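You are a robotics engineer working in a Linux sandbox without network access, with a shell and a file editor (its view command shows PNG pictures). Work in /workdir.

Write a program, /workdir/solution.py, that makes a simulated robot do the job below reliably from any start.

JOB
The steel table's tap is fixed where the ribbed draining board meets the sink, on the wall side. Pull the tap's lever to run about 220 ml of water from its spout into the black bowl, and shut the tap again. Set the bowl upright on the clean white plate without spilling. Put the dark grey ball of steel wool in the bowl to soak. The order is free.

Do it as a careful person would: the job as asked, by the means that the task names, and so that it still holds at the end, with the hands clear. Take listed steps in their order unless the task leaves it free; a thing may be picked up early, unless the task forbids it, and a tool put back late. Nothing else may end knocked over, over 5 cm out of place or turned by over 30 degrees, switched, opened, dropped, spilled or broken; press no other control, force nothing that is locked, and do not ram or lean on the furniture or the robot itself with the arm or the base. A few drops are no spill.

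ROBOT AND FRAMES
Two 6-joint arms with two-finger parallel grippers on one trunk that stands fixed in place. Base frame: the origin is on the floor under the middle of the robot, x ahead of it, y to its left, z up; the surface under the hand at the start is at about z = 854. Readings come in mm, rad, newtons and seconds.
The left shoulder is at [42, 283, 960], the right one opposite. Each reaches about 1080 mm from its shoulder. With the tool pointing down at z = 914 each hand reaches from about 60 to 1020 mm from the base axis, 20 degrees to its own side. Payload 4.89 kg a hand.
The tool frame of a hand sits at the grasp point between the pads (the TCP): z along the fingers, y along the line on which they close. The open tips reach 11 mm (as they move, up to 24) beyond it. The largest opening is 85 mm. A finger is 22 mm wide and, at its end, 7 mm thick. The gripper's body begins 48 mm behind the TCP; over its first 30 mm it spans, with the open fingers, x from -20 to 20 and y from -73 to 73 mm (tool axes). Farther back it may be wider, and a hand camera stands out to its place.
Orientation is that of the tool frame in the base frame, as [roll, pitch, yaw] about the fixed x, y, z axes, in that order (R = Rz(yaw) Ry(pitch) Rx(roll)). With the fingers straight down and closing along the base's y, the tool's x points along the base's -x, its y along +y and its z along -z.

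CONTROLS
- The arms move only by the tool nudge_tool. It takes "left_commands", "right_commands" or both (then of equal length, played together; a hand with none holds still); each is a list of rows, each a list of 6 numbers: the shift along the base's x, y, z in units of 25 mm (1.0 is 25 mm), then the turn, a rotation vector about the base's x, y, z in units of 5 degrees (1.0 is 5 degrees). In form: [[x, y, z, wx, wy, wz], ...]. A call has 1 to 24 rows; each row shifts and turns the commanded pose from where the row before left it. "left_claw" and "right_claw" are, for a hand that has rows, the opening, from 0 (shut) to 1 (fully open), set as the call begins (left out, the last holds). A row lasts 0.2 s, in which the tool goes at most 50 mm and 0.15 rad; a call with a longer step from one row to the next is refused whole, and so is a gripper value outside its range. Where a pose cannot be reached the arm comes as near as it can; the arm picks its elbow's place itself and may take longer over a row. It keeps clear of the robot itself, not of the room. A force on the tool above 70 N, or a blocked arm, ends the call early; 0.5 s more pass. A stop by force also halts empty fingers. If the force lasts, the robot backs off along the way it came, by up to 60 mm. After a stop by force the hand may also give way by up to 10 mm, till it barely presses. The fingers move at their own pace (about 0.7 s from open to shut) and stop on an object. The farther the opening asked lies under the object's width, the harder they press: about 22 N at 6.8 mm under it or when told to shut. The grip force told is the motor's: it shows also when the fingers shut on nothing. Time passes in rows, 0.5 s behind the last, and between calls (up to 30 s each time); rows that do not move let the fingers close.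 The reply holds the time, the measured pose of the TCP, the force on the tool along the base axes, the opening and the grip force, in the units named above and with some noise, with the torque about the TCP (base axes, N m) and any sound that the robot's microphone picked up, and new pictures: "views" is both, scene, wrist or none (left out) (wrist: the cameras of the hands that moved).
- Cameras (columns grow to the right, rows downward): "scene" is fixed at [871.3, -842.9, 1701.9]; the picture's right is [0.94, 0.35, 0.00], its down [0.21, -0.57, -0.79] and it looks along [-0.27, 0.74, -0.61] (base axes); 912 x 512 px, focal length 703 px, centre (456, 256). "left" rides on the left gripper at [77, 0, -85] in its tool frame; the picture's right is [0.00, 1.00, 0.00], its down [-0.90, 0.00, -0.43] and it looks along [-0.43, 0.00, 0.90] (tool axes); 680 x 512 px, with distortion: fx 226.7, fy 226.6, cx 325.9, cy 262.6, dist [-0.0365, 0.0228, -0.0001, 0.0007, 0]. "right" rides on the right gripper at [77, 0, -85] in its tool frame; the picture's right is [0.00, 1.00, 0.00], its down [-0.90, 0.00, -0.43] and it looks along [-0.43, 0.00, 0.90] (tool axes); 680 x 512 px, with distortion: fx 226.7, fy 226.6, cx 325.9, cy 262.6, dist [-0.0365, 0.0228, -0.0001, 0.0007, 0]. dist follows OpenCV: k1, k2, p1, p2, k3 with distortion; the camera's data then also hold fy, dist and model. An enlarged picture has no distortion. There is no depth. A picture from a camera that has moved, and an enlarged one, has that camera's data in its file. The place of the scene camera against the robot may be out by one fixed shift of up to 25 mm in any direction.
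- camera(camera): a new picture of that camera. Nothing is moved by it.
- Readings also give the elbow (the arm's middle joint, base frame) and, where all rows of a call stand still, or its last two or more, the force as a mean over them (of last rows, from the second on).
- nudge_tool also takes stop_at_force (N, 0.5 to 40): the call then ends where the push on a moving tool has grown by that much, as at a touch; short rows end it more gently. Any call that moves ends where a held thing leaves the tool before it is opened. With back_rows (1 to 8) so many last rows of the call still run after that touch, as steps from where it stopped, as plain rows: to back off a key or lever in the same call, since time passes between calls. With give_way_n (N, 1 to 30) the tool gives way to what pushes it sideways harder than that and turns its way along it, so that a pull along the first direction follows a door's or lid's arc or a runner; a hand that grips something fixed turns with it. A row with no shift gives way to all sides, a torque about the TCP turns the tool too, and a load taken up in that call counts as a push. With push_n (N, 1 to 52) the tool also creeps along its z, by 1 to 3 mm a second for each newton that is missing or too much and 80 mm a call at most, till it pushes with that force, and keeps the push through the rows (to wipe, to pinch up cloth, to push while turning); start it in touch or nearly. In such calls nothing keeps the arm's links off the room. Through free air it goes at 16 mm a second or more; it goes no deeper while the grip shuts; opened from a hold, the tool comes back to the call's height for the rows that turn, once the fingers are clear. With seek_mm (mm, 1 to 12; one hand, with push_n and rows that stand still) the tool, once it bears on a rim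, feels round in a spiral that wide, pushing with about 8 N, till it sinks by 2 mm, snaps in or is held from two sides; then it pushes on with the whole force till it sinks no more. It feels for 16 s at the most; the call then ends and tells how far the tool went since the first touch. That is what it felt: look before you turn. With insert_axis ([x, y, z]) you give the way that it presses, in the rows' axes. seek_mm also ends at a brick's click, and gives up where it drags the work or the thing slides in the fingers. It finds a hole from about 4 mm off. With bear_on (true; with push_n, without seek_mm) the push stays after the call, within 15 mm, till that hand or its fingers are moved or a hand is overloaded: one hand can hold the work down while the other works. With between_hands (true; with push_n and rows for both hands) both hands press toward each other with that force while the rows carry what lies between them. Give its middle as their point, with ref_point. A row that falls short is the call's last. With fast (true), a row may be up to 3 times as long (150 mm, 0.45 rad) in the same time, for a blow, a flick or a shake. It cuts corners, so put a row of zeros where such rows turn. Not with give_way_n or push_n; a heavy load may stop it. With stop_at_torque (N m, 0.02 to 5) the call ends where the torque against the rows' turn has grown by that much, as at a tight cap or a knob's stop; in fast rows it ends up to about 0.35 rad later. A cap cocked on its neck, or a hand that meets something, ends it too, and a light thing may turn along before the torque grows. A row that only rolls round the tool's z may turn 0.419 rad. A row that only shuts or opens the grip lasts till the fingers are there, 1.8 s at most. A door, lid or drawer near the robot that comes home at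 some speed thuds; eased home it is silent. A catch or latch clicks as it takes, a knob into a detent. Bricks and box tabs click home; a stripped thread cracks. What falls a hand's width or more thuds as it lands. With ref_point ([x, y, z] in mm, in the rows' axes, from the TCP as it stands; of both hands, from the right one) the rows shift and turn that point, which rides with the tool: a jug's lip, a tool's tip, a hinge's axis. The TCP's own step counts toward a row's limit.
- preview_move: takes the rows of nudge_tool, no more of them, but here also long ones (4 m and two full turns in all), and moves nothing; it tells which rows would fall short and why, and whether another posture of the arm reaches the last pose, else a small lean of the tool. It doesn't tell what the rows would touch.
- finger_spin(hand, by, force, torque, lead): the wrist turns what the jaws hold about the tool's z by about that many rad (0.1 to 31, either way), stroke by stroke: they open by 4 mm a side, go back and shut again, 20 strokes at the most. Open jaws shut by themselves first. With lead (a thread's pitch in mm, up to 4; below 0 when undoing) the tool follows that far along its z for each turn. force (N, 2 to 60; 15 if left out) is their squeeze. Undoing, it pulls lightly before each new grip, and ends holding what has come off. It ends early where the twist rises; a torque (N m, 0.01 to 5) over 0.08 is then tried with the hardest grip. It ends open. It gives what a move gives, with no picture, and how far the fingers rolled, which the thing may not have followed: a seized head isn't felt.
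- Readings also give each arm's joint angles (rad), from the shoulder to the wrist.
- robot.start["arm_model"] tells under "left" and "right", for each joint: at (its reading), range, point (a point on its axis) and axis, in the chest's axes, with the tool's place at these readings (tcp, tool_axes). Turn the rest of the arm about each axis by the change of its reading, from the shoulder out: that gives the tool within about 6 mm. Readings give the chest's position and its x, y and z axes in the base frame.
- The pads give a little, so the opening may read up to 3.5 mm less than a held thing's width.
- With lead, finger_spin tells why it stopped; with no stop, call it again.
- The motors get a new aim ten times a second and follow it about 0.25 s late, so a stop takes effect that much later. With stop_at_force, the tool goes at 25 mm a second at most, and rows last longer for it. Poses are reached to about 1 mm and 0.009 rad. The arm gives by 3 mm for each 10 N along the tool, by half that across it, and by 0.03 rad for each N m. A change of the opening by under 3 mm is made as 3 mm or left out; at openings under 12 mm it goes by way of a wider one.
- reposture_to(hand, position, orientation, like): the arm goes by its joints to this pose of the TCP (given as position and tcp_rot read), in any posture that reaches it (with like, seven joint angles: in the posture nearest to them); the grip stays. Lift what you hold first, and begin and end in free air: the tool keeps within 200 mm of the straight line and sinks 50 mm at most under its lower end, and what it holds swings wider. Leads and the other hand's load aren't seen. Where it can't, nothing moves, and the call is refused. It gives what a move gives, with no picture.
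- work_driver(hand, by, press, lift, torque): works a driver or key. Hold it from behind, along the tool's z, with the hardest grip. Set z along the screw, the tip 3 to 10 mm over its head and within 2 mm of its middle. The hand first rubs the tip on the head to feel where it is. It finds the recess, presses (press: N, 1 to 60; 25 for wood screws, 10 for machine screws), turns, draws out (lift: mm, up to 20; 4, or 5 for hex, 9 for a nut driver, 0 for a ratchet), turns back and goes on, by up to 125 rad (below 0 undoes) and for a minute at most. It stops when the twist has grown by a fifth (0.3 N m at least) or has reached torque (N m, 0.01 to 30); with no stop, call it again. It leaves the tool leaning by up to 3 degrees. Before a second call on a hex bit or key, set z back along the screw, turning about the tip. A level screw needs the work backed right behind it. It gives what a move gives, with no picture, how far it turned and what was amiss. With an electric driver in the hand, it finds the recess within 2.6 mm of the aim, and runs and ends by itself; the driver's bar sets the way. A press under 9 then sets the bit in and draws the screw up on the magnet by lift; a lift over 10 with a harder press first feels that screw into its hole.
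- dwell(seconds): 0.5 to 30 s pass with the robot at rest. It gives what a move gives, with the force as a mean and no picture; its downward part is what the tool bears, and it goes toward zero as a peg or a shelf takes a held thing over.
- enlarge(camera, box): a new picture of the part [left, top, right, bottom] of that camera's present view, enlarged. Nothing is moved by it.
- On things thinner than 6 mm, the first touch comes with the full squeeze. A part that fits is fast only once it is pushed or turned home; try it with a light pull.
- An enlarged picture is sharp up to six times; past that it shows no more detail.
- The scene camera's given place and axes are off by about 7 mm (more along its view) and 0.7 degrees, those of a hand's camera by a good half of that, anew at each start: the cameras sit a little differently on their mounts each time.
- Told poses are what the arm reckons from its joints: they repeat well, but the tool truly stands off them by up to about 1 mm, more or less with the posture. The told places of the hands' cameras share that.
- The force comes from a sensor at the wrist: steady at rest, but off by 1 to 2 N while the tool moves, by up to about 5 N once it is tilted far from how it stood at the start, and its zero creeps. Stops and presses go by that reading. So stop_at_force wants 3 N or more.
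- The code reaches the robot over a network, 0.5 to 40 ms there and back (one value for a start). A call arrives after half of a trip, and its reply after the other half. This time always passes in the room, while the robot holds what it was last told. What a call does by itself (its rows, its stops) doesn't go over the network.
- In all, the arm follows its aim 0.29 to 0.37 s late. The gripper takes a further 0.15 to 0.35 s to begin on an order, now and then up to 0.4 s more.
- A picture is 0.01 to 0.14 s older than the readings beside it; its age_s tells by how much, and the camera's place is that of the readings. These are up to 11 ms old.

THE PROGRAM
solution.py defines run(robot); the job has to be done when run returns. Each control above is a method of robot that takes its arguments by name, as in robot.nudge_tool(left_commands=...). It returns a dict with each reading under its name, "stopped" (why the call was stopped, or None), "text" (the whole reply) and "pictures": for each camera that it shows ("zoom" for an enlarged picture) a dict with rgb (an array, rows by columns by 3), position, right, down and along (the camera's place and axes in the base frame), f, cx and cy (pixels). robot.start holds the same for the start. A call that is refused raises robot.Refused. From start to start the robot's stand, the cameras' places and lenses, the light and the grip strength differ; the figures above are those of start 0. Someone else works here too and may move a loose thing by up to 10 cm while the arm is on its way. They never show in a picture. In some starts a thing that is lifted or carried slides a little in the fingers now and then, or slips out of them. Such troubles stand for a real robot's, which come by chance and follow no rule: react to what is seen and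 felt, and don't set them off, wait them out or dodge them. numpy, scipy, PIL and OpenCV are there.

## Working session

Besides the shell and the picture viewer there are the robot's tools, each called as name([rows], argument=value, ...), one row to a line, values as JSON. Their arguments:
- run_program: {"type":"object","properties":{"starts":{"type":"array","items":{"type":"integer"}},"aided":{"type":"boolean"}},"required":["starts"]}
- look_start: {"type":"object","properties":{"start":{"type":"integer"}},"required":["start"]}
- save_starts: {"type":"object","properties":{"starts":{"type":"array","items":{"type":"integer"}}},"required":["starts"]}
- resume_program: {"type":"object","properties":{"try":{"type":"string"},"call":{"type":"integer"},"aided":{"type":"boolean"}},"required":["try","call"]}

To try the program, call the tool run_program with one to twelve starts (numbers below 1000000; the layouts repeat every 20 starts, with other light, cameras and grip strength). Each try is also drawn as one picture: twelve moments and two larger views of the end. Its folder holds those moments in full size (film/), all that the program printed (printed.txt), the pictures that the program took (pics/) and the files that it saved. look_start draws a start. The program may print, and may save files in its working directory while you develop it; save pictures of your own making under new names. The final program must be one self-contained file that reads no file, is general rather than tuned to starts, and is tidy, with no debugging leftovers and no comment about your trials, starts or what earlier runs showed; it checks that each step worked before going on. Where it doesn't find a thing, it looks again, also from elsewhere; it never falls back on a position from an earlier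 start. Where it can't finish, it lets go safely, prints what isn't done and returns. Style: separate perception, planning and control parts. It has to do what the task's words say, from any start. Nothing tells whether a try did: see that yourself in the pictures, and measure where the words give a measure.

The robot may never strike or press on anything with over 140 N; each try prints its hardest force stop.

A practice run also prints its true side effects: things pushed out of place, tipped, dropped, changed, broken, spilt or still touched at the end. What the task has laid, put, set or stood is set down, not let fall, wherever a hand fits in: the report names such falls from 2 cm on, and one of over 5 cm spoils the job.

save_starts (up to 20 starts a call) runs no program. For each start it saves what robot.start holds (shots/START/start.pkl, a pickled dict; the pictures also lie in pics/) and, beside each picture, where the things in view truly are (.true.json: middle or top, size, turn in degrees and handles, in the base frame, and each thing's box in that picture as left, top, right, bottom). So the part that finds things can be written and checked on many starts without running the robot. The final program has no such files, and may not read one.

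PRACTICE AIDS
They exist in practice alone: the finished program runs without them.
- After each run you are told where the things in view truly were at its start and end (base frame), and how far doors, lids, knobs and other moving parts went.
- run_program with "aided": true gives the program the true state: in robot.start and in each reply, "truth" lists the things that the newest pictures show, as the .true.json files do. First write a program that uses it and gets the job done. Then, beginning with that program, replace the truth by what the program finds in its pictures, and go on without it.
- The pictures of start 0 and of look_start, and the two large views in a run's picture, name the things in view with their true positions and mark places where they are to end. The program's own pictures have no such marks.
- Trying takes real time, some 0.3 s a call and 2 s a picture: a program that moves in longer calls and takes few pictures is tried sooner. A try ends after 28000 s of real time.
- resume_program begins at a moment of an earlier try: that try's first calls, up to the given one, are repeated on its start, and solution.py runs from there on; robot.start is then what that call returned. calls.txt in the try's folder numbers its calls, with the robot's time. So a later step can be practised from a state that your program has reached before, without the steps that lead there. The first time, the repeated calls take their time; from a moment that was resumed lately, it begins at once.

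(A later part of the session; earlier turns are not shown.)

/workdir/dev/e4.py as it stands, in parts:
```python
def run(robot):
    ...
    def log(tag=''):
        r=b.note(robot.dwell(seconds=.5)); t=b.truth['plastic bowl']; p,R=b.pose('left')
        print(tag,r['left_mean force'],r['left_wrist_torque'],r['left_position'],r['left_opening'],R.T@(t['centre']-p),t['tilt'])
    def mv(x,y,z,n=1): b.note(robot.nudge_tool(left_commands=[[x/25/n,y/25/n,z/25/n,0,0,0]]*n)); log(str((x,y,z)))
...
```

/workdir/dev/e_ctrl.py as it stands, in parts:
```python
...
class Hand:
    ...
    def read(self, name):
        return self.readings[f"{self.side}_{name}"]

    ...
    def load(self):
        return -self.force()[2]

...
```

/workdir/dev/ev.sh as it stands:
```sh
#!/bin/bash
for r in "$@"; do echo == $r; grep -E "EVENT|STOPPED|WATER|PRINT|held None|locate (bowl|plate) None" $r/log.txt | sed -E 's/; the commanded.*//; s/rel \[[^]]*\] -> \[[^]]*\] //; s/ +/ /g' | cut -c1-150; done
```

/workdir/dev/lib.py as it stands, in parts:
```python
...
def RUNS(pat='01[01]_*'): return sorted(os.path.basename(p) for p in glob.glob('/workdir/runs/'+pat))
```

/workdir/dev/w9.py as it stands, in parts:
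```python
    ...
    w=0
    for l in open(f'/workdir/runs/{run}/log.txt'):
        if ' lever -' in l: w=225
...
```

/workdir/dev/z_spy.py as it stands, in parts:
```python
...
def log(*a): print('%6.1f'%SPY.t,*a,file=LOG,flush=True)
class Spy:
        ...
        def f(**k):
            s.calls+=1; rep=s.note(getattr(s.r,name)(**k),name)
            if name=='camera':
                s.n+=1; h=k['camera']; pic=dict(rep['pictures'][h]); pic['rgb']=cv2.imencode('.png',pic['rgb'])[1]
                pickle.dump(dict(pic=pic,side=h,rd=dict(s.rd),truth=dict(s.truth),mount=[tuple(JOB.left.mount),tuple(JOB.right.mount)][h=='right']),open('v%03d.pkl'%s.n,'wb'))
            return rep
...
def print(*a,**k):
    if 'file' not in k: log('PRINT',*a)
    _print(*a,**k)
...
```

run_program(starts=[10,12,13,14,15,16,17,18,19,2,3,6], aided=true)

```text
start 10: the program ran to its end; ended at 223 s after 185 calls; force stops 0; side effects: none; picture: runs/012_start10/film.png
truly, at the start (base frame, mm): plastic bowl middle [560.0, -150.0, 887.0], turned -90.0 degrees; side plate middle [690.0, -290.0, 864.0], turned -90.0 degrees; steel scourer middle [470.0, -340.0, 871.0], turned -90.0 degrees; spray button middle [634.0, 87.0, 1018.0], slid to -0.0 (shut 0.0, open 3.0); spray spout middle [721.0, 19.0, 1171.0], turned to -0.0 degrees (shut 0.0, open 75.0); plastic scraper middle [564.0, -471.0, 864.0], turned -74.0 degrees; small ladle middle [613.0, -505.0, 883.0], turned -72.0 degrees; spray head middle [880.0, -485.0, 1013.0], turned -90.0 degrees; tap lever middle [755.0, -64.0, 949.0], turned to -0.0 degrees (shut 0.0, open 24.0); spray trigger middle [880.0, -505.0, 1121.0], turned to -0.0 degrees (shut 0.0, open 20.0); paint flake middle [375.0,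 45.0, 851.0], turned -30.0 degrees; large ladle middle [674.0, -527.0, 891.0], turned -72.0 degrees; paint flake middle [542.0, -266.0, 861.0], turned -16.0 degrees; paint flake middle [479.0, -262.0, 856.0], turned -69.0 degrees; spray bottle middle [880.0, -474.0, 983.0], turned -90.0 degrees; paint flake middle [481.0, -168.0, 853.0], turned -94.0 degrees
truly, at the end (base frame, mm): plastic bowl middle [687.0, -293.0, 893.0], turned -89.0 degrees; side plate middle [690.0, -290.0, 864.0], turned -90.0 degrees; steel scourer middle [686.0, -294.0, 898.0], turned -91.0 degrees; small ladle middle [613.0, -505.0, 883.0], turned -72.0 degrees; plastic scraper middle [564.0, -471.0, 864.0], turned -74.0 degrees; spray button middle [634.0, 87.0, 1018.0], slid to -0.0 (shut 0.0, open 3.0); large ladle middle [674.0, -527.0, 891.0], turned -72.0 degrees; spray head middle [880.0, -485.0, 1013.0], turned -90.0 degrees; spray trigger middle [880.0, -505.0, 1121.0], turned to -0.0 degrees (shut 0.0, open 20.0); spray bottle middle [880.0, -474.0, 983.0], turned -90.0 degrees; paint flake middle [542.0, -266.0, 861.0], turned -16.0 degrees; spray spout middle [721.0, 19.0, 1171.0], turned to -0.0 degrees (shut 0.0, open 75.0); paint flake middle [479.0, -262.0, 856.0], turned -69.0 degrees; paint flake middle [481.0, -168.0, 853.0], turned -94.0 degrees; tap lever middle [755.0, -64.0, 949.0], turned to 0.0 degrees (shut 0.0, open 24.0)
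truly, parts that move: spray button slides from 0 (shut) to 3 (open) mm: -0 at the start, -0 to -0 on the way, -0 at the end; spray spout turns from 0 (shut) to 75 (open) degrees: -0 at the start, -0 to -0 on the way, -0 at the end; tap lever turns from 0 (shut) to 24 (open) degrees: -0 at the start, -0 to 6.6 on the way, 0 at the end; spray trigger turns from 0 (shut) to 20 (open) degrees: -0 at the start, -0 to -0 on the way, -0 at the end
water 220 flow 20.6
Done.

start 12: the program ran to its end; ended at 246 s after 177 calls; force stops 0; side effects: none; picture: runs/012_start12/film.png
truly, at the start (base frame, mm): plastic bowl middle [610.0, -100.0, 887.0], turned -90.0 degrees; side plate middle [740.0, -240.0, 864.0], turned -90.0 degrees; steel scourer middle [520.0, -290.0, 871.0], turned -90.0 degrees; spray button middle [684.0, 137.0, 1018.0], slid to -0.0 (shut 0.0, open 3.0); spray spout middle [771.0, 69.0, 1171.0], turned to -0.0 degrees (shut 0.0, open 75.0); small ladle middle [663.0, -455.0, 883.0], turned -72.0 degrees; plastic scraper middle [614.0, -422.0, 864.0], turned -74.0 degrees; spray head middle [930.0, -435.0, 1013.0], turned -90.0 degrees; spray trigger middle [930.0, -455.0, 1121.0], turned to -0.0 degrees (shut 0.0, open 20.0); large ladle middle [724.0, -477.0, 891.0], turned -72.0 degrees; paint flake middle [425.0, 95.0, 851.0], turned -30.0 degrees; paint flake middle [592.0, -216.0, 861.0], turned -16.0 degrees; paint flake middle [529.0, -212.0, 856.0], turned -69.0 degrees; spray bottle middle [930.0, -424.0, 983.0], turned -90.0 degrees; tap lever middle [805.0, -14.0, 949.0], turned to -0.0 degrees (shut 0.0, open 24.0); paint flake middle [531.0, -118.0, 853.0], turned -94.0 degrees
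truly, at the end (base frame, mm): plastic bowl middle [738.0, -242.0, 893.0], turned -87.0 degrees; side plate middle [740.0, -240.0, 864.0], turned -90.0 degrees; steel scourer middle [735.0, -242.0, 901.0], turned -92.0 degrees; small ladle middle [663.0, -455.0, 883.0], turned -72.0 degrees; plastic scraper middle [614.0, -422.0, 864.0], turned -74.0 degrees; spray button middle [684.0, 137.0, 1018.0], slid to -0.0 (shut 0.0, open 3.0); large ladle middle [724.0, -477.0, 891.0], turned -72.0 degrees; spray head middle [930.0, -435.0, 1013.0], turned -90.0 degrees; spray trigger middle [930.0, -455.0, 1121.0], turned to -0.0 degrees (shut 0.0, open 20.0); spray bottle middle [930.0, -424.0, 983.0], turned -90.0 degrees; spray spout middle [771.0, 69.0, 1171.0], turned to -0.0 degrees (shut 0.0, open 75.0); paint flake middle [592.0, -216.0, 861.0], turned -16.0 degrees; paint flake middle [529.0, -212.0, 856.0], turned -69.0 degrees; paint flake middle [531.0, -118.0, 853.0], turned -94.0 degrees; tap lever middle [805.0, -14.0, 949.0], turned to -0.0 degrees (shut 0.0, open 24.0)
truly, parts that move: spray button slides from 0 (shut) to 3 (open) mm: -0 at the start, -0 to -0 on the way, -0 at the end; spray spout turns from 0 (shut) to 75 (open) degrees: -0 at the start, -0 to -0 on the way, -0 at the end; spray trigger turns from 0 (shut) to 20 (open) degrees: -0 at the start, -0 to -0 on the way, -0 at the end; tap lever turns from 0 (shut) to 24 (open) degrees: -0 at the start, -0 to 7.2 on the way, -0 at the end
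water 220 flow 17.7
Done.

start 13: the program ran to its end; ended at 220 s after 167 calls; force stops 0; side effects: none; picture: runs/012_start13/film.png
truly, at the start (base frame, mm): plastic bowl middle [660.0, -50.0, 887.0], turned -90.0 degrees; side plate middle [790.0, -190.0, 864.0], turned -90.0 degrees; steel scourer middle [570.0, -240.0, 871.0], turned -90.0 degrees; paint flake middle [579.0, -162.0, 856.0], turned -69.0 degrees; plastic scraper middle [664.0, -372.0, 864.0], turned -74.0 degrees; spray button middle [734.0, 187.0, 1018.0], slid to -0.0 (shut 0.0, open 3.0); paint flake middle [642.0, -166.0, 861.0], turned -16.0 degrees; paint flake middle [581.0, -68.0, 853.0], turned -94.0 degrees; spray spout middle [821.0, 119.0, 1171.0], turned to -0.0 degrees (shut 0.0, open 75.0); small ladle middle [713.0, -405.0, 883.0], turned -72.0 degrees
truly, at the end (base frame, mm): plastic bowl middle [788.0, -190.0, 893.0], turned -87.0 degrees; side plate middle [790.0, -190.0, 864.0], turned -90.0 degrees; steel scourer middle [786.0, -191.0, 901.0], turned -91.0 degrees; small ladle middle [713.0, -405.0, 883.0], turned -72.0 degrees; plastic scraper middle [664.0, -372.0, 864.0], turned -74.0 degrees; spray button middle [734.0, 187.0, 1018.0], slid to -0.0 (shut 0.0, open 3.0); large ladle middle [774.0, -427.0, 891.0], turned -72.0 degrees; spray head middle [980.0, -385.0, 1013.0], turned -90.0 degrees; spray bottle middle [980.0, -374.0, 983.0], turned -90.0 degrees; spray spout middle [821.0, 119.0, 1171.0], turned to -0.0 degrees (shut 0.0, open 75.0); paint flake middle [642.0, -166.0, 861.0], turned -16.0 degrees; paint flake middle [579.0, -162.0, 856.0], turned -69.0 degrees; paint flake middle [581.0, -68.0, 853.0], turned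 -94.0 degrees; tap lever middle [855.0, 36.0, 949.0], turned to -0.0 degrees (shut 0.0, open 24.0)
truly, parts that move: spray button slides from 0 (shut) to 3 (open) mm: -0 at the start, -0 to -0 on the way, -0 at the end; spray spout turns from 0 (shut) to 75 (open) degrees: -0 at the start, -0 to -0 on the way, -0 at the end; tap lever turns from 0 (shut) to 24 (open) degrees: -0 at the start, -0 to 6.7 on the way, -0 at the end
water 220 flow 17.1
Done.

start 14: the program ran to its end; ended at 216 s after 163 calls; force stops 0; side effects: none; picture: runs/012_start14/film.png
truly, at the start (base frame, mm): plastic bowl middle [610.0, 0.0, 887.0], turned -90.0 degrees; side plate middle [740.0, -140.0, 864.0], turned -90.0 degrees; steel scourer middle [520.0, -190.0, 871.0], turned -90.0 degrees; spray button middle [684.0, 237.0, 1018.0], slid to -0.0 (shut 0.0, open 3.0); spray spout middle [771.0, 169.0, 1171.0], turned to -0.0 degrees (shut 0.0, open 75.0); plastic scraper middle [614.0, -322.0, 864.0], turned -74.0 degrees; paint flake middle [425.0, 195.0, 851.0], turned -30.0 degrees; tap lever middle [805.0, 86.0, 949.0], turned to -0.0 degrees (shut 0.0, open 24.0); paint flake middle [529.0, -112.0, 856.0], turned -69.0 degrees; paint flake middle [592.0, -116.0, 861.0], turned -16.0 degrees; small ladle middle [663.0, -355.0, 883.0], turned -72.0 degrees; paint flake middle [531.0, -18.0, 853.0], turned -94.0 degrees; large ladle middle [724.0, -377.0, 891.0], turned -72.0 degrees; spray head middle [930.0, -335.0, 1013.0], turned -90.0 degrees; spray trigger middle [930.0, -355.0, 1121.0], turned to -0.0 degrees (shut 0.0, open 20.0)
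truly, at the end (base frame, mm): plastic bowl middle [738.0, -141.0, 893.0], turned -88.0 degrees; side plate middle [740.0, -140.0, 864.0], turned -90.0 degrees; steel scourer middle [732.0, -141.0, 902.0], turned -91.0 degrees; small ladle middle [663.0, -355.0, 883.0], turned -72.0 degrees; plastic scraper middle [614.0, -322.0, 864.0], turned -74.0 degrees; spray button middle [684.0, 237.0, 1018.0], slid to -0.0 (shut 0.0, open 3.0); large ladle middle [724.0, -377.0, 891.0], turned -72.0 degrees; spray head middle [930.0, -335.0, 1013.0], turned -90.0 degrees; spray trigger middle [930.0, -355.0, 1121.0], turned to -0.0 degrees (shut 0.0, open 20.0); spray bottle middle [930.0, -324.0, 983.0], turned -90.0 degrees; spray spout middle [771.0, 169.0, 1171.0], turned to -0.0 degrees (shut 0.0, open 75.0); paint flake middle [592.0, -116.0, 861.0], turned -16.0 degrees; paint flake middle [529.0, -112.0, 856.0], turned -69.0 degrees; paint flake middle [531.0, -18.0, 853.0], turned -94.0 degrees; tap lever middle [805.0, 86.0, 949.0], turned to -0.0 degrees (shut 0.0, open 24.0)
truly, parts that move: spray button slides from 0 (shut) to 3 (open) mm: -0 at the start, -0 to -0 on the way, -0 at the end; spray spout turns from 0 (shut) to 75 (open) degrees: -0 at the start, -0 to -0 on the way, -0 at the end; tap lever turns from 0 (shut) to 24 (open) degrees: -0 at the start, -0 to 6.9 on the way, -0 at the end; spray trigger turns from 0 (shut) to 20 (open) degrees: -0 at the start, -0 to -0 on the way, -0 at the end
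water 220 flow 16.1
Done.

start 15: the program ran to its end; ended at 214 s after 159 calls; force stops 0; side effects: none; picture: runs/012_start15/film.png
truly, at the start (base frame, mm): plastic bowl middle [660.0, -100.0, 887.0], turned -90.0 degrees; side plate middle [790.0, -240.0, 864.0], turned -90.0 degrees; steel scourer middle [570.0, -290.0, 871.0], turned -90.0 degrees; spray button middle [734.0, 137.0, 1018.0], slid to -0.0 (shut 0.0, open 3.0); plastic scraper middle [664.0, -421.0, 864.0], turned -74.0 degrees; paint flake middle [579.0, -212.0, 856.0], turned -69.0 degrees; spray spout middle [821.0, 69.0, 1171.0], turned to -0.0 degrees (shut 0.0, open 75.0); paint flake middle [642.0, -216.0, 861.0], turned -16.0 degrees; small ladle middle [713.0, -455.0, 883.0], turned -72.0 degrees; paint flake middle [581.0, -118.0, 853.0], turned -94.0 degrees; large ladle middle [774.0, -477.0, 891.0], turned -72.0 degrees
truly, at the end (base frame, mm): plastic bowl middle [789.0, -243.0, 893.0], turned -87.0 degrees; side plate middle [790.0, -240.0, 864.0], turned -90.0 degrees; steel scourer middle [786.0, -244.0, 900.0], turned -91.0 degrees; small ladle middle [713.0, -455.0, 883.0], turned -72.0 degrees; plastic scraper middle [664.0, -421.0, 864.0], turned -74.0 degrees; spray button middle [734.0, 137.0, 1018.0], slid to -0.0 (shut 0.0, open 3.0); large ladle middle [774.0, -477.0, 891.0], turned -72.0 degrees; spray head middle [980.0, -435.0, 1013.0], turned -90.0 degrees; spray bottle middle [980.0, -424.0, 983.0], turned -90.0 degrees; spray spout middle [821.0, 69.0, 1171.0], turned to -0.0 degrees (shut 0.0, open 75.0); paint flake middle [642.0, -216.0, 861.0], turned -16.0 degrees; paint flake middle [579.0, -212.0, 856.0], turned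 -69.0 degrees; paint flake middle [581.0, -118.0, 853.0], turned -94.0 degrees; tap lever middle [855.0, -14.0, 949.0], turned to -0.0 degrees (shut 0.0, open 24.0)
truly, parts that move: spray button slides from 0 (shut) to 3 (open) mm: -0 at the start, -0 to -0 on the way, -0 at the end; spray spout turns from 0 (shut) to 75 (open) degrees: -0 at the start, -0 to -0 on the way, -0 at the end; tap lever turns from 0 (shut) to 24 (open) degrees: -0 at the start, -0 to 6.9 on the way, -0 at the end; spray trigger turns from 0 (shut) to 20 (open) degrees: -0 at the start, -0 to -0 on the way, -0 at the end
water 220 flow 17.6
Done.

start 16: the program ran to its end; ended at 217 s after 165 calls; force stops 0; side effects: none; picture: runs/012_start16/film.png
truly, at the start (base frame, mm): plastic bowl middle [610.0, -100.0, 887.0], turned -90.0 degrees; side plate middle [740.0, -240.0, 864.0], turned -90.0 degrees; steel scourer middle [520.0, -290.0, 871.0], turned -90.0 degrees; spray button middle [684.0, 137.0, 1018.0], slid to -0.0 (shut 0.0, open 3.0); spray spout middle [771.0, 69.0, 1171.0], turned to -0.0 degrees (shut 0.0, open 75.0); paint flake middle [425.0, 95.0, 851.0], turned -30.0 degrees; paint flake middle [529.0, -212.0, 856.0], turned -69.0 degrees; plastic scraper middle [614.0, -421.0, 864.0], turned -74.0 degrees; paint flake middle [592.0, -216.0, 861.0], turned -16.0 degrees; tap lever middle [805.0, -14.0, 949.0], turned to -0.0 degrees (shut 0.0, open 24.0); paint flake middle [531.0, -118.0, 853.0], turned -94.0 degrees; small ladle middle [663.0, -455.0, 883.0], turned -72.0 degrees
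truly, at the end (base frame, mm): plastic bowl middle [739.0, -242.0, 893.0], turned -86.0 degrees; side plate middle [740.0, -240.0, 864.0], turned -90.0 degrees; steel scourer middle [733.0, -240.0, 901.0], turned -91.0 degrees; small ladle middle [663.0, -455.0, 883.0], turned -72.0 degrees; plastic scraper middle [614.0, -421.0, 864.0], turned -74.0 degrees; spray button middle [684.0, 137.0, 1018.0], slid to -0.0 (shut 0.0, open 3.0); large ladle middle [724.0, -477.0, 891.0], turned -72.0 degrees; spray head middle [930.0, -435.0, 1013.0], turned -90.0 degrees; spray bottle middle [930.0, -424.0, 983.0], turned -90.0 degrees; spray spout middle [771.0, 69.0, 1171.0], turned to -0.0 degrees (shut 0.0, open 75.0); paint flake middle [592.0, -216.0, 861.0], turned -16.0 degrees; paint flake middle [529.0, -212.0, 856.0], turned -69.0 degrees; paint flake middle [531.0, -118.0, 853.0], turned -94.0 degrees; tap lever middle [805.0, -14.0, 949.0], turned to -0.0 degrees (shut 0.0, open 24.0)
truly, parts that move: spray button slides from 0 (shut) to 3 (open) mm: -0 at the start, -0 to -0 on the way, -0 at the end; spray spout turns from 0 (shut) to 75 (open) degrees: -0 at the start, -0 to -0 on the way, -0 at the end; tap lever turns from 0 (shut) to 24 (open) degrees: -0 at the start, -0 to 6.4 on the way, -0 at the end; spray trigger turns from 0 (shut) to 20 (open) degrees: -0 at the start, -0 to -0 on the way, -0 at the end
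water 220 flow 16.0
Done.

start 17: the program ran to its end; ended at 246 s after 189 calls; force stops 0; side effects: none; picture: runs/012_start17/film.png
truly, at the start (base frame, mm): plastic bowl middle [660.0, -50.0, 887.0], turned -90.0 degrees; side plate middle [790.0, -190.0, 864.0], turned -90.0 degrees; steel scourer middle [570.0, -240.0, 871.0], turned -90.0 degrees; spray button middle [734.0, 187.0, 1018.0], slid to -0.0 (shut 0.0, open 3.0); spray spout middle [821.0, 119.0, 1171.0], turned to -0.0 degrees (shut 0.0, open 75.0); paint flake middle [579.0, -162.0, 856.0], turned -69.0 degrees; paint flake middle [642.0, -166.0, 861.0], turned -16.0 degrees; tap lever middle [855.0, 36.0, 949.0], turned to -0.0 degrees (shut 0.0, open 24.0)
truly, at the end (base frame, mm): plastic bowl middle [788.0, -191.0, 893.0], turned -86.0 degrees; side plate middle [790.0, -190.0, 864.0], turned -90.0 degrees; steel scourer middle [787.0, -193.0, 901.0], turned -91.0 degrees; small ladle middle [713.0, -405.0, 883.0], turned -72.0 degrees; plastic scraper middle [664.0, -371.0, 864.0], turned -74.0 degrees; spray button middle [734.0, 187.0, 1018.0], slid to -0.0 (shut 0.0, open 3.0); large ladle middle [774.0, -427.0, 891.0], turned -72.0 degrees; spray head middle [980.0, -385.0, 1013.0], turned -90.0 degrees; spray bottle middle [980.0, -374.0, 983.0], turned -90.0 degrees; spray spout middle [821.0, 119.0, 1171.0], turned to -0.0 degrees (shut 0.0, open 75.0); paint flake middle [642.0, -166.0, 861.0], turned -16.0 degrees; paint flake middle [579.0, -162.0, 856.0], turned -69.0 degrees; paint flake middle [581.0, -68.0, 853.0], turned -94.0 degrees; tap lever middle [855.0, 36.0, 949.0], turned to -0.0 degrees (shut 0.0, open 24.0)
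truly, parts that move: spray button slides from 0 (shut) to 3 (open) mm: -0 at the start, -0 to -0 on the way, -0 at the end; spray spout turns from 0 (shut) to 75 (open) degrees: -0 at the start, -0 to -0 on the way, -0 at the end; tap lever turns from 0 (shut) to 24 (open) degrees: -0 at the start, -0 to 6.1 on the way, -0 at the end; spray trigger turns from 0 (shut) to 20 (open) degrees: -0 at the start, -0 to -0 on the way, -0 at the end
water 220 flow 15.0
Mishap: the steel wool is not in the fingers.
Done.

start 18: the program ran to its end; ended at 223 s after 163 calls; force stops 0; side effects: none; picture: runs/012_start18/film.png
truly, at the start (base frame, mm): plastic bowl middle [610.0, 0.0, 887.0], turned -90.0 degrees; side plate middle [740.0, -140.0, 864.0], turned -90.0 degrees; steel scourer middle [520.0, -190.0, 871.0], turned -90.0 degrees; spray button middle [684.0, 237.0, 1018.0], slid to -0.0 (shut 0.0, open 3.0); spray spout middle [771.0, 169.0, 1171.0], turned to -0.0 degrees (shut 0.0, open 75.0); paint flake middle [529.0, -112.0, 856.0], turned -69.0 degrees; paint flake middle [592.0, -116.0, 861.0], turned -16.0 degrees; plastic scraper middle [614.0, -322.0, 864.0], turned -74.0 degrees; paint flake middle [531.0, -18.0, 853.0], turned -94.0 degrees; small ladle middle [663.0, -355.0, 883.0], turned -72.0 degrees; spray head middle [930.0, -335.0, 1013.0], turned -90.0 degrees; large ladle middle [724.0, -377.0, 891.0], turned -72.0 degrees; spray trigger middle [930.0, -355.0, 1121.0], turned to -0.0 degrees (shut 0.0, open 20.0); tap lever middle [805.0, 86.0, 949.0], turned to -0.0 degrees (shut 0.0, open 24.0)
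truly, at the end (base frame, mm): plastic bowl middle [738.0, -141.0, 893.0], turned -87.0 degrees; side plate middle [740.0, -140.0, 864.0], turned -90.0 degrees; steel scourer middle [735.0, -141.0, 900.0], turned -91.0 degrees; small ladle middle [663.0, -355.0, 883.0], turned -72.0 degrees; plastic scraper middle [614.0, -322.0, 864.0], turned -74.0 degrees; spray button middle [684.0, 237.0, 1018.0], slid to -0.0 (shut 0.0, open 3.0); large ladle middle [724.0, -377.0, 891.0], turned -72.0 degrees; spray head middle [930.0, -335.0, 1013.0], turned -90.0 degrees; spray bottle middle [930.0, -324.0, 983.0], turned -90.0 degrees; spray spout middle [771.0, 169.0, 1171.0], turned to -0.0 degrees (shut 0.0, open 75.0); paint flake middle [592.0, -116.0, 861.0], turned -16.0 degrees; paint flake middle [529.0, -112.0, 856.0], turned -69.0 degrees; paint flake middle [531.0, -18.0, 853.0], turned -94.0 degrees; tap lever middle [805.0, 86.0, 949.0], turned to -0.0 degrees (shut 0.0, open 24.0)
truly, parts that move: spray button slides from 0 (shut) to 3 (open) mm: -0 at the start, -0 to -0 on the way, -0 at the end; spray spout turns from 0 (shut) to 75 (open) degrees: -0 at the start, -0 to -0 on the way, -0 at the end; spray trigger turns from 0 (shut) to 20 (open) degrees: -0 at the start, -0 to -0 on the way, -0 at the end; tap lever turns from 0 (shut) to 24 (open) degrees: -0 at the start, -0 to 7.1 on the way, -0 at the end
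water 220 flow 18.5
Done.

start 19: the program ran to its end; ended at 217 s after 159 calls; force stops 0; side effects: none; picture: runs/012_start19/film.png
truly, at the start (base frame, mm): plastic bowl middle [660.0, -100.0, 887.0], turned -90.0 degrees; side plate middle [790.0, -240.0, 864.0], turned -90.0 degrees; steel scourer middle [570.0, -290.0, 871.0], turned -90.0 degrees; plastic scraper middle [664.0, -421.0, 864.0], turned -74.0 degrees; paint flake middle [475.0, 95.0, 851.0], turned -30.0 degrees; spray button middle [734.0, 137.0, 1018.0], slid to -0.0 (shut 0.0, open 3.0); small ladle middle [713.0, -455.0, 883.0], turned -72.0 degrees; spray spout middle [821.0, 69.0, 1171.0], turned to -0.0 degrees (shut 0.0, open 75.0); paint flake middle [642.0, -216.0, 861.0], turned -16.0 degrees; paint flake middle [579.0, -212.0, 856.0], turned -69.0 degrees; large ladle middle [774.0, -477.0, 891.0], turned -72.0 degrees; paint flake middle [581.0, -118.0, 853.0], turned -94.0 degrees; spray head middle [980.0, -435.0, 1013.0], turned -90.0 degrees; spray bottle middle [980.0, -424.0, 983.0], turned -90.0 degrees; tap lever middle [855.0, -14.0, 949.0], turned to -0.0 degrees (shut 0.0, open 24.0)
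truly, at the end (base frame, mm): plastic bowl middle [788.0, -241.0, 893.0], turned -87.0 degrees; side plate middle [790.0, -240.0, 864.0], turned -90.0 degrees; steel scourer middle [786.0, -243.0, 900.0], turned -91.0 degrees; small ladle middle [713.0, -455.0, 883.0], turned -72.0 degrees; plastic scraper middle [664.0, -421.0, 864.0], turned -74.0 degrees; spray button middle [734.0, 137.0, 1018.0], slid to -0.0 (shut 0.0, open 3.0); large ladle middle [774.0, -477.0, 891.0], turned -72.0 degrees; spray head middle [980.0, -435.0, 1013.0], turned -90.0 degrees; spray bottle middle [980.0, -424.0, 983.0], turned -90.0 degrees; spray spout middle [821.0, 69.0, 1171.0], turned to -0.0 degrees (shut 0.0, open 75.0); paint flake middle [642.0, -216.0, 861.0], turned -16.0 degrees; paint flake middle [579.0, -212.0, 856.0], turned -69.0 degrees; paint flake middle [581.0, -118.0, 853.0], turned -94.0 degrees; tap lever middle [855.0, -14.0, 949.0], turned to -0.0 degrees (shut 0.0, open 24.0)
truly, parts that move: spray button slides from 0 (shut) to 3 (open) mm: -0 at the start, -0 to -0 on the way, -0 at the end; spray spout turns from 0 (shut) to 75 (open) degrees: -0 at the start, -0 to -0 on the way, -0 at the end; tap lever turns from 0 (shut) to 24 (open) degrees: -0 at the start, -0 to 7 on the way, -0 at the end; spray trigger turns from 0 (shut) to 20 (open) degrees: -0 at the start, -0 to -0 on the way, -0 at the end
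water 220 flow 18.2
Done.

start 2: the program ran to its end; ended at 214 s after 159 calls; force stops 0; side effects: none; picture: runs/012_start2/film.png
truly, at the start (base frame, mm): plastic bowl middle [560.0, -150.0, 887.0], turned -90.0 degrees; side plate middle [690.0, -290.0, 864.0], turned -90.0 degrees; steel scourer middle [470.0, -340.0, 871.0], turned -90.0 degrees; spray head middle [880.0, -485.0, 1013.0], turned -90.0 degrees; spray button middle [634.0, 87.0, 1018.0], slid to -0.0 (shut 0.0, open 3.0); small ladle middle [613.0, -505.0, 883.0], turned -72.0 degrees; plastic scraper middle [564.0, -472.0, 864.0], turned -74.0 degrees; spray spout middle [721.0, 19.0, 1171.0], turned to -0.0 degrees (shut 0.0, open 75.0); large ladle middle [674.0, -527.0, 891.0], turned -72.0 degrees; spray bottle middle [880.0, -474.0, 983.0], turned -90.0 degrees; paint flake middle [542.0, -266.0, 861.0], turned -16.0 degrees; paint flake middle [481.0, -168.0, 853.0], turned -94.0 degrees; paint flake middle [479.0, -262.0, 856.0], turned -69.0 degrees
truly, at the end (base frame, mm): plastic bowl middle [689.0, -295.0, 893.0], turned -88.0 degrees; side plate middle [690.0, -290.0, 864.0], turned -90.0 degrees; steel scourer middle [684.0, -294.0, 901.0], turned -92.0 degrees; small ladle middle [613.0, -505.0, 883.0], turned -72.0 degrees; plastic scraper middle [564.0, -472.0, 864.0], turned -74.0 degrees; spray button middle [634.0, 87.0, 1018.0], slid to -0.0 (shut 0.0, open 3.0); large ladle middle [674.0, -527.0, 891.0], turned -72.0 degrees; spray head middle [880.0, -485.0, 1013.0], turned -90.0 degrees; spray bottle middle [880.0, -474.0, 983.0], turned -90.0 degrees; spray spout middle [721.0, 19.0, 1171.0], turned to -0.0 degrees (shut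 0.0, open 75.0); paint flake middle [542.0, -266.0, 861.0], turned -16.0 degrees; paint flake middle [479.0, -262.0, 856.0], turned -69.0 degrees; paint flake middle [481.0, -168.0, 853.0], turned -94.0 degrees; tap lever middle [755.0, -64.0, 949.0], turned to -0.0 degrees (shut 0.0, open 24.0)
truly, parts that move: spray button slides from 0 (shut) to 3 (open) mm: -0 at the start, -0 to -0 on the way, -0 at the end; spray spout turns from 0 (shut) to 75 (open) degrees: -0 at the start, -0 to -0 on the way, -0 at the end; tap lever turns from 0 (shut) to 24 (open) degrees: -0 at the start, -0 to 6.8 on the way, -0 at the end; spray trigger turns from 0 (shut) to 20 (open) degrees: -0 at the start, -0 to -0 on the way, -0 at the end
water 220 flow 16.6
Done.

start 3: the program ran to its end; ended at 220 s after 165 calls; force stops 0; side effects: none; picture: runs/012_start3/film.png
truly, at the start (base frame, mm): plastic bowl middle [610.0, -150.0, 887.0], turned -90.0 degrees; side plate middle [740.0, -290.0, 864.0], turned -90.0 degrees; steel scourer middle [520.0, -340.0, 871.0], turned -90.0 degrees; spray button middle [684.0, 87.0, 1018.0], slid to -0.0 (shut 0.0, open 3.0); spray spout middle [771.0, 19.0, 1171.0], turned to -0.0 degrees (shut 0.0, open 75.0); paint flake middle [529.0, -262.0, 856.0], turned -69.0 degrees; paint flake middle [592.0, -266.0, 861.0], turned -16.0 degrees; paint flake middle [425.0, 45.0, 851.0], turned -30.0 degrees; plastic scraper middle [614.0, -472.0, 864.0], turned -74.0 degrees; paint flake middle [531.0, -168.0, 853.0], turned -94.0 degrees; tap lever middle [805.0, -64.0, 949.0], turned to -0.0 degrees (shut 0.0, open 24.0); small ladle middle [663.0, -505.0, 883.0], turned -72.0 degrees; large ladle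 middle [724.0, -527.0, 891.0], turned -72.0 degrees; spray head middle [930.0, -485.0, 1013.0], turned -90.0 degrees
truly, at the end (base frame, mm): plastic bowl middle [737.0, -291.0, 893.0], turned -87.0 degrees; side plate middle [740.0, -290.0, 864.0], turned -90.0 degrees; steel scourer middle [736.0, -292.0, 899.0], turned -90.0 degrees; small ladle middle [663.0, -505.0, 883.0], turned -72.0 degrees; plastic scraper middle [614.0, -472.0, 864.0], turned -74.0 degrees; spray button middle [684.0, 87.0, 1018.0], slid to -0.0 (shut 0.0, open 3.0); large ladle middle [724.0, -527.0, 891.0], turned -72.0 degrees; spray head middle [930.0, -485.0, 1013.0], turned -90.0 degrees; spray bottle middle [930.0, -474.0, 983.0], turned -90.0 degrees; spray spout middle [771.0, 19.0, 1171.0], turned to -0.0 degrees (shut 0.0, open 75.0); paint flake middle [592.0, -266.0, 861.0], turned -16.0 degrees; paint flake middle [529.0, -262.0, 856.0], turned -69.0 degrees; paint flake middle [531.0, -168.0, 853.0], turned -94.0 degrees; tap lever middle [805.0, -64.0, 949.0], turned to -0.0 degrees (shut 0.0, open 24.0)
truly, parts that move: spray button slides from 0 (shut) to 3 (open) mm: -0 at the start, -0 to -0 on the way, -0 at the end; spray spout turns from 0 (shut) to 75 (open) degrees: -0 at the start, -0 to -0 on the way, -0 at the end; tap lever turns from 0 (shut) to 24 (open) degrees: -0 at the start, -0 to 6.3 on the way, -0 at the end; spray trigger turns from 0 (shut) to 20 (open) degrees: -0 at the start, -0 to -0 on the way, -0 at the end
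water 220 flow 17.1
Done.

start 6: the program ran to its end; ended at 225 s after 165 calls; force stops 0; side effects: none; picture: runs/012_start6/film.png
truly, at the start (base frame, mm): plastic bowl middle [610.0, 0.0, 887.0], turned -90.0 degrees; side plate middle [740.0, -140.0, 864.0], turned -90.0 degrees; steel scourer middle [520.0, -190.0, 871.0], turned -90.0 degrees; spray button middle [684.0, 237.0, 1018.0], slid to -0.0 (shut 0.0, open 3.0); spray spout middle [771.0, 169.0, 1171.0], turned to -0.0 degrees (shut 0.0, open 75.0); paint flake middle [529.0, -112.0, 856.0], turned -69.0 degrees; paint flake middle [592.0, -116.0, 861.0], turned -16.0 degrees; paint flake middle [425.0, 195.0, 851.0], turned -30.0 degrees; paint flake middle [531.0, -18.0, 853.0], turned -94.0 degrees; plastic scraper middle [614.0, -321.0, 864.0], turned -74.0 degrees; small ladle middle [663.0, -355.0, 883.0], turned -72.0 degrees; tap lever middle [805.0, 86.0, 949.0], turned to -0.0 degrees (shut 0.0, open 24.0); large ladle middle [724.0, -377.0, 891.0], turned -72.0 degrees; spray head middle [930.0, -335.0, 1013.0], turned -90.0 degrees; spray trigger middle [930.0, -355.0, 1121.0], turned to -0.0 degrees (shut 0.0, open 20.0)
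truly, at the end (base frame, mm): plastic bowl middle [737.0, -139.0, 893.0], turned -87.0 degrees; side plate middle [740.0, -140.0, 864.0], turned -90.0 degrees; steel scourer middle [736.0, -139.0, 901.0], turned -90.0 degrees; small ladle middle [663.0, -355.0, 883.0], turned -72.0 degrees; plastic scraper middle [614.0, -321.0, 864.0], turned -74.0 degrees; spray button middle [684.0, 237.0, 1018.0], slid to -0.0 (shut 0.0, open 3.0); large ladle middle [724.0, -377.0, 891.0], turned -72.0 degrees; spray head middle [930.0, -335.0, 1013.0], turned -90.0 degrees; spray trigger middle [930.0, -355.0, 1121.0], turned to -0.0 degrees (shut 0.0, open 20.0); spray bottle middle [930.0, -324.0, 983.0], turned -90.0 degrees; spray spout middle [771.0, 169.0, 1171.0], turned to -0.0 degrees (shut 0.0, open 75.0); paint flake middle [592.0, -116.0, 861.0], turned -16.0 degrees; paint flake middle [529.0, -112.0, 856.0], turned -69.0 degrees; paint flake middle [531.0, -18.0, 853.0], turned -94.0 degrees; tap lever middle [805.0, 86.0, 949.0], turned to -0.0 degrees (shut 0.0, open 24.0)
truly, parts that move: spray button slides from 0 (shut) to 3 (open) mm: -0 at the start, -0 to -0 on the way, -0 at the end; spray spout turns from 0 (shut) to 75 (open) degrees: -0 at the start, -0 to -0 on the way, -0 at the end; tap lever turns from 0 (shut) to 24 (open) degrees: -0 at the start, -0 to 6.2 on the way, -0 at the end; spray trigger turns from 0 (shut) to 20 (open) degrees: -0 at the start, -0 to -0 on the way, -0 at the end
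water 220 flow 15.3
Done.
```

```bash
cd /workdir/runs; ../dev/ev.sh 012_*; for r in 012_*; do echo -n "$r: "; grep -B3 WATER $r/log.txt | grep "water seen" | awk '{printf "%s ",$5}';  grep " held \[" $r/log.txt | sed -E 's/.*depth ([-0-9.]+).*/\1/' | sort -n | head -2| tr '\n' ' '; grep " tap " $r/log.txt | sed -E 's/.*\]\), //; s/last [0-9.]+//' | tr '\n' ' ' | tr -s ' '; echo; done
```

```text
== 012_start10
 57.6 EVENT plastic bowl [522. 12. 924.] -> [523. 87. 919.] tilt 2 open 2.8
 62.7 EVENT plastic bowl [523. 91. 909.] -> [587. 89. 904.] tilt 2 open 2.8
 97.2 WATER 220 flow 20.5843039211932
 97.2 PRINT water 220 flow 20.6
 193.3 EVENT steel scourer [ 470. -340. 871.] -> [ 470. -340. 875.] tilt 0 open 49.2
 223.1 PRINT Done.
== 012_start12
 100.2 WATER 220 flow 17.719828923458717
 100.2 PRINT water 220 flow 17.7
 127.4 EVENT plastic bowl [574. -16. 928.] -> [ 574. -100. 920.] tilt 3 open 2.8
 246.0 PRINT Done.
== 012_start13
 99.8 WATER 220 flow 17.06848730531258
 99.8 PRINT water 220 flow 17.1
 219.6 PRINT Done.
== 012_start14
 100.5 WATER 220 flow 16.127314497847184
 100.5 PRINT water 220 flow 16.1
 216.0 PRINT Done.
== 012_start15
 66.0 EVENT plastic bowl [688. 138. 909.] -> [753. 137. 905.] tilt 2 open 2.9
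 100.5 WATER 220 flow 17.607265313687204
 100.5 PRINT water 220 flow 17.6
 124.7 EVENT plastic bowl [627. 59. 923.] -> [627. -20. 920.] tilt 2 open 2.9
 213.9 PRINT Done.
== 012_start16
 100.7 WATER 220 flow 15.970098538905878
 100.7 PRINT water 220 flow 16.0
 129.4 EVENT plastic bowl [572. -98. 926.] -> [ 627. -150. 922.] tilt 2 open 2.7
 186.5 EVENT steel scourer [ 520. -290. 871.] -> [ 520. -292. 874.] tilt 1 open 49.9
 197.5 EVENT steel scourer [ 734. -242. 898.] -> [ 733. -240. 901.] tilt 0 open 76.0
 217.2 PRINT Done.
== 012_start17
 98.5 WATER 220 flow 14.953446886186375
 98.5 PRINT water 220 flow 15.0
 173.6 EVENT steel scourer [ 570. -240. 871.] -> [ 561. -269. 871.] tilt 0 open 85.0
 188.6 EVENT steel scourer [ 561. -269. 873.] -> [ 576. -277. 871.] tilt 1 open 46.4
 188.6 STOPPED nudge_tool stopped in row 8 (right hand): the held thing left the tool
 188.6 PRINT Mishap: the steel wool is not in the fingers.
 245.6 PRINT Done.
== 012_start18
 102.2 WATER 220 flow 18.4594966705059
 102.2 PRINT water 220 flow 18.5
 223.3 PRINT Done.
== 012_start19
 99.5 WATER 220 flow 18.194174157476922
 99.5 PRINT water 220 flow 18.2
 216.8 PRINT Done.
== 012_start2
 101.2 WATER 220 flow 16.62353955931938
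 101.2 PRINT water 220 flow 16.6
 182.4 EVENT steel scourer [ 470. -340. 871.] -> [ 470. -342. 875.] tilt 0 open 48.6
 214.2 PRINT Done.
== 012_start3
 99.6 WATER 220 flow 17.14391622648501
 99.6 PRINT water 220 flow 17.1
 219.7 PRINT Done.
== 012_start6
 103.2 WATER 220 flow 15.290519877675873
 103.2 PRINT water 220 flow 15.3
 224.6 PRINT Done.
012_start10: 223 12.1 12.4 0.2) 0.24/0.09 err [-3.4 -0.4 0. ] -0.2) 0.32/0.00 err [-2.9 0.5 -2.4] -0.4) 0.30/0.00 err [-2.6 0.4 -2.5] 
012_start12: 239 25.2 26.0 -0.4) 0.23/0.09 err [-3.8 -1.5 0. ] -0.6) 0.31/0.00 err [-1.4 -1.9 -0.3] -0.4) 0.29/0.00 err [-1.1 -1.8 -0.4] 
012_start13: 236 33.6 33.7 0.4) 0.20/0.09 err [-8.6 -0.6 0. ] -0.1) 0.32/0.00 err [-1.8 -1.8 -2.6] -0.0) 0.31/0.00 err [-1.6 -2.1 -2.8] 
012_start14: 246 33.5 33.8 0.2) 0.25/0.11 err [-1.6 -0.6 0. ] -0.1) 0.34/0.00 err [-2. -1. -1.4] -0.1) 0.33/0.00 err [-1.8 -1.1 -1.3] 
012_start15: 223 21.7 22.0 -0.2) 0.20/0.09 err [-5.4 0.2 0. ] -0.5) 0.35/0.00 err [-1.2 -1. -1.6] -0.3) 0.33/0.00 err [-0.8 -1.2 -1.6] 
012_start16: 246 31.8 32.4 0.5) 0.21/0.10 err [-2.8 -1.1 0. ] 0.1) 0.34/0.00 err [-1.9 -2.7 -2.8] 0.2) 0.32/0.00 err [-2.1 -2.6 -2.7] 
012_start17: 229 32.6 32.8 0.2) 0.25/0.09 err [-4.3 -0.8 0. ] 0.1) 0.32/0.00 err [-1.4 -1.1 -0.6] 0.2) 0.32/0.00 err [-1. -1.3 -0.7] 
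012_start18: 216 33.0 33.4 -0.2) 0.25/0.10 err [-4.6 -1.6 0. ] -0.3) 0.36/0.00 err [-2.5 0.3 -0.5] -0.3) 0.34/0.00 err [-2.3 0.2 -0.8] 
012_start19: 223 35.4 35.5 0.6) 0.23/0.09 err [-7.3 -1.3 0. ] 0.1) 0.32/0.00 err [-1.8 -0.5 -2.1] -0.1) 0.29/0.00 err [-1.8 -0.6 -2. ] 
012_start2: 233 29.7 31.5 0.5) 0.24/0.07 err [-1.7 -1.2 0. ] -0.0) 0.34/0.00 err [-2. -1.7 -1.9] 0.0) 0.33/0.00 err [-2.1 -1.8 -2. ] 
012_start3: 216 30.5 31.0 0.2) 0.21/0.08 err [-12.7 -3.6 0. ] -0.1) 0.34/0.00 err [-2.2 -1.3 -2.5] 0.1) 0.31/0.00 err [-2.2 -1.4 -2.4] 
012_start6: 239 30.0 30.7 1.0) 0.19/0.10 err [-7.4 -1.5 0. ] 0.4) 0.33/0.00 err [-1.4 -1.4 -2.6] 0.4) 0.32/0.00 err [-1.7 -1.6 -2.8] 
```

View /workdir/runs/012_start17/film.png

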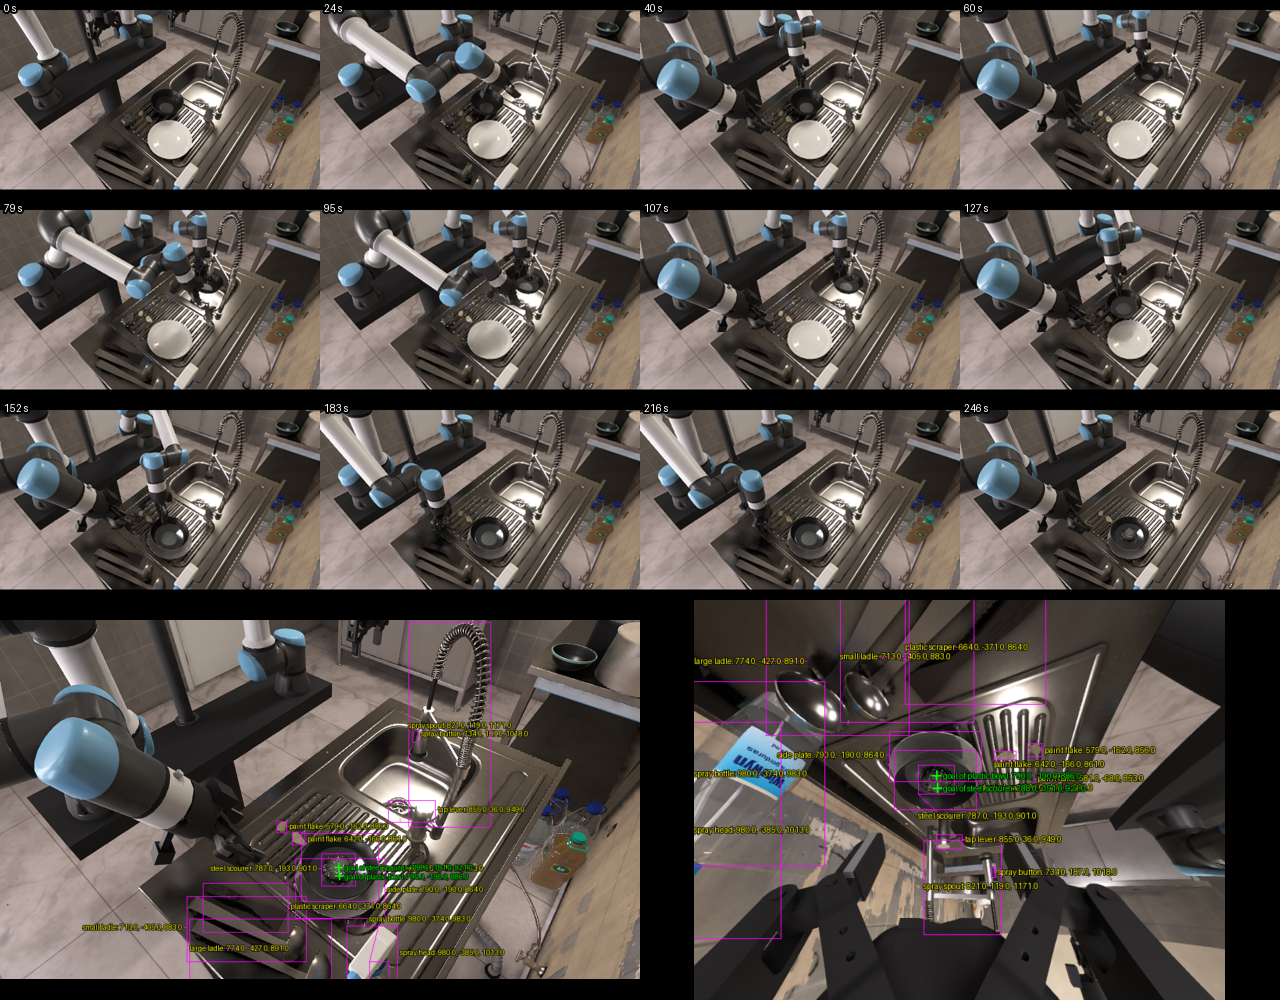

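```bash
cd /workdir/dev && cat > x1.py <<'E'
from lib import *
import re
R=[]
for run in RUNS(sys.argv[1]):
    L=open(f'/workdir/runs/{run}/log.txt').read()
    ns=re.findall(r'v(\d+) water seen (\S+)',L[:L.find('WATER')])
    if not ns: continue
    rd=lambda n: pickle.load(open(f'/workdir/runs/{run}/v{n}.pkl','rb'))['rd']
    a,b=rd(ns[0][0]),rd(ns[-1][0]); f=rd(ns[1][0])
    w=(a['left_mean force'][2]-b['left_mean force'][2])/.00981
    w1=(a['left_mean force'][2]-f['left_mean force'][2])/.00981
    tq=[np.array(x.get('left_wrist_torque')) for x in (a,b)]
    R.append((w,w1,w-w1,float(ns[-1][1]) if ns[-1][1]!='None' else np.nan)); print(run,np.array(R[-1]).round())
print(np.nanmean(R,0),np.nanstd(R,0),[k for k in a if 'mean' in k])
E
python3 x1.py '012_*'; grep -v "water seen" /workdir/runs/012_start12/log.txt | sed -n '/WATER/,/INSPECT/p' | cut -c1-120 | head -50
```

```text
012_start10 [221.  21. 200. 223.]
012_start12 [221.  19. 202. 239.]
012_start13 [229.  13. 216. 236.]
012_start14 [230.  21. 209. 246.]
012_start15 [221.  17. 204. 223.]
012_start16 [227.  16. 211. 246.]
012_start17 [232.  18. 214. 229.]
012_start18 [221.  23. 198. 216.]
012_start19 [217.  15. 202. 223.]
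012_start2 [211.  16. 195. 233.]
012_start3 [217.  15. 202. 216.]
012_start6 [228.  23. 205. 239.]
[223.16  18.43 204.72 230.75] [ 6.16  3.24  6.28 10.22] ['left_mean force', 'right_mean force']
 100.2 WATER 220 flow 17.719828923458717
 100.2 PRINT water 220 flow 17.7
 103.2 right grip (34.0,) -> 33.6 0.0 F [-1.0, -0.8, -0.8] [745.9 -53.5 963.4]
 109.7 left force [0.19, 0.02, -4.02] z 934.1
 110.7 left force [0.21, 0.01, -4.07] z 934.1
 111.7 left force [0.18, 0.01, -4.07] z 934.1
 112.8 left force [0.18, 0.01, -4.05] z 934.1
 113.8 left force [0.16, 0.01, -4.05] z 934.1
 115.7 v033 held [638.3 138.8 881. ] depth 34.9 tilt 0.4 0.21/0.00 open 3.6 err [ 1.5 -1.   0.5] tilt 1
 118.1 v034 held [577.4 138.6 880.7] depth 33.6 tilt 1.3 0.24/0.00 open 3.6 err [ 1.8 -1.8  0.2] tilt 0
 119.8 v035 held [577.1 138.8 896.5] depth 34.4 tilt 0.9 0.24/0.00 open 3.6 err [ 1.4 -1.7  0. ] tilt 1
 122.3 v036 held [575.7  59.4 894.6] depth 33.8 tilt 0.7 0.24/0.00 open 3.6 err [ 1.4 -1.8  0.1] tilt 0
 124.9 v037 held [575.4 -19.1 895.1] depth 33.0 tilt 0.3 0.24/0.00 open 3.6 err [ 1.6 -3.1 -0.4] tilt 1
 127.4 EVENT plastic bowl [574. -16. 928.] -> [ 574. -100.  920.] rel [ -4.  -62.1  50.1] -> [ -0.9 -62.7  59.5] tilt 3 
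 127.4 v038 held [ 573.9 -102.   888.9] depth 26.2 tilt 2.2 0.27/0.00 open 2.8 err [ 0.5 -0.9  1.3] tilt 3
 128.9 v039 held [575.3 -98.7 896.8] depth 26.2 tilt 0.3 0.30/0.00 open 2.8 err [ 0.2 -1.8  1.3] tilt 1
 128.9 v040 locate plate [ 741.3 -240.8  854. ] 0.75/0.00 err [ 1.3 -0.8  0. ]
 131.5 v041 held [ 631.  -145.9  894.1] depth 25.2 tilt 0.4 0.29/0.00 open 2.8 err [ 0.8 -2.1  0.6] tilt 1
 133.8 v042 held [ 685.3 -190.8  896.9] depth 27.5 tilt 1.2 0.23/0.00 open 2.8 err [ 0.4 -1.4  1.4] tilt 1
 136.3 v043 held [ 741.6 -241.6  894.5] depth 26.0 tilt 1.9 0.30/0.00 open 2.8 err [ 0.6 -0.5  0.9] tilt 2
 136.3 v045 locate plate [ 738.1 -241.9  854. ] 0.33/0.12 err [-1.9 -1.9  0. ]
 138.6 v046 held [ 738.2 -241.9  875.5] depth 27.2 tilt 2.0 0.21/0.00 open 2.8 err [ 0.8 -0.9  2. ] tilt 0
 140.1 left force [0.32, 0.21, -3.88] z 937.9
 142.0 left force [0.26, 0.1, -3.83] z 936.2
 144.0 left force [0.16, 0.1, -3.88] z 934.3
 145.9 left force [0.33, 0.26, -3.86] z 932.0
 147.9 left force [0.24, 0.18, -3.71] z 929.8
 149.8 left force [0.03, 0.3, -3.59] z 928.1
 151.8 left force [0.24, 0.47, -3.64] z 926.6
 153.7 left force [0.24, 0.33, -2.39] z 924.7
 155.7 left force [-0.59, 0.48, 1.31] z 924.3
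 159.0 left grip (34.0,) -> 34.0 0.1 F [0.2, 0.1, -0.5] [ 666.6 -204.1  924.4]
 171.0 v047 locate plate [ 738.5 -242.6  854. ] 0.28/0.14 err [-1.5 -2.6  0. ]
 172.5 v048 locate bowl [ 739.  -242.8  854. ] 0.46/0.15 err [ 1.  -0.8 -6.5]
 174.9 v049 locate steel wool None 0.07/0.00 
 174.9 INSPECT ['putting the steel wool in the bowl'] calls 136
```

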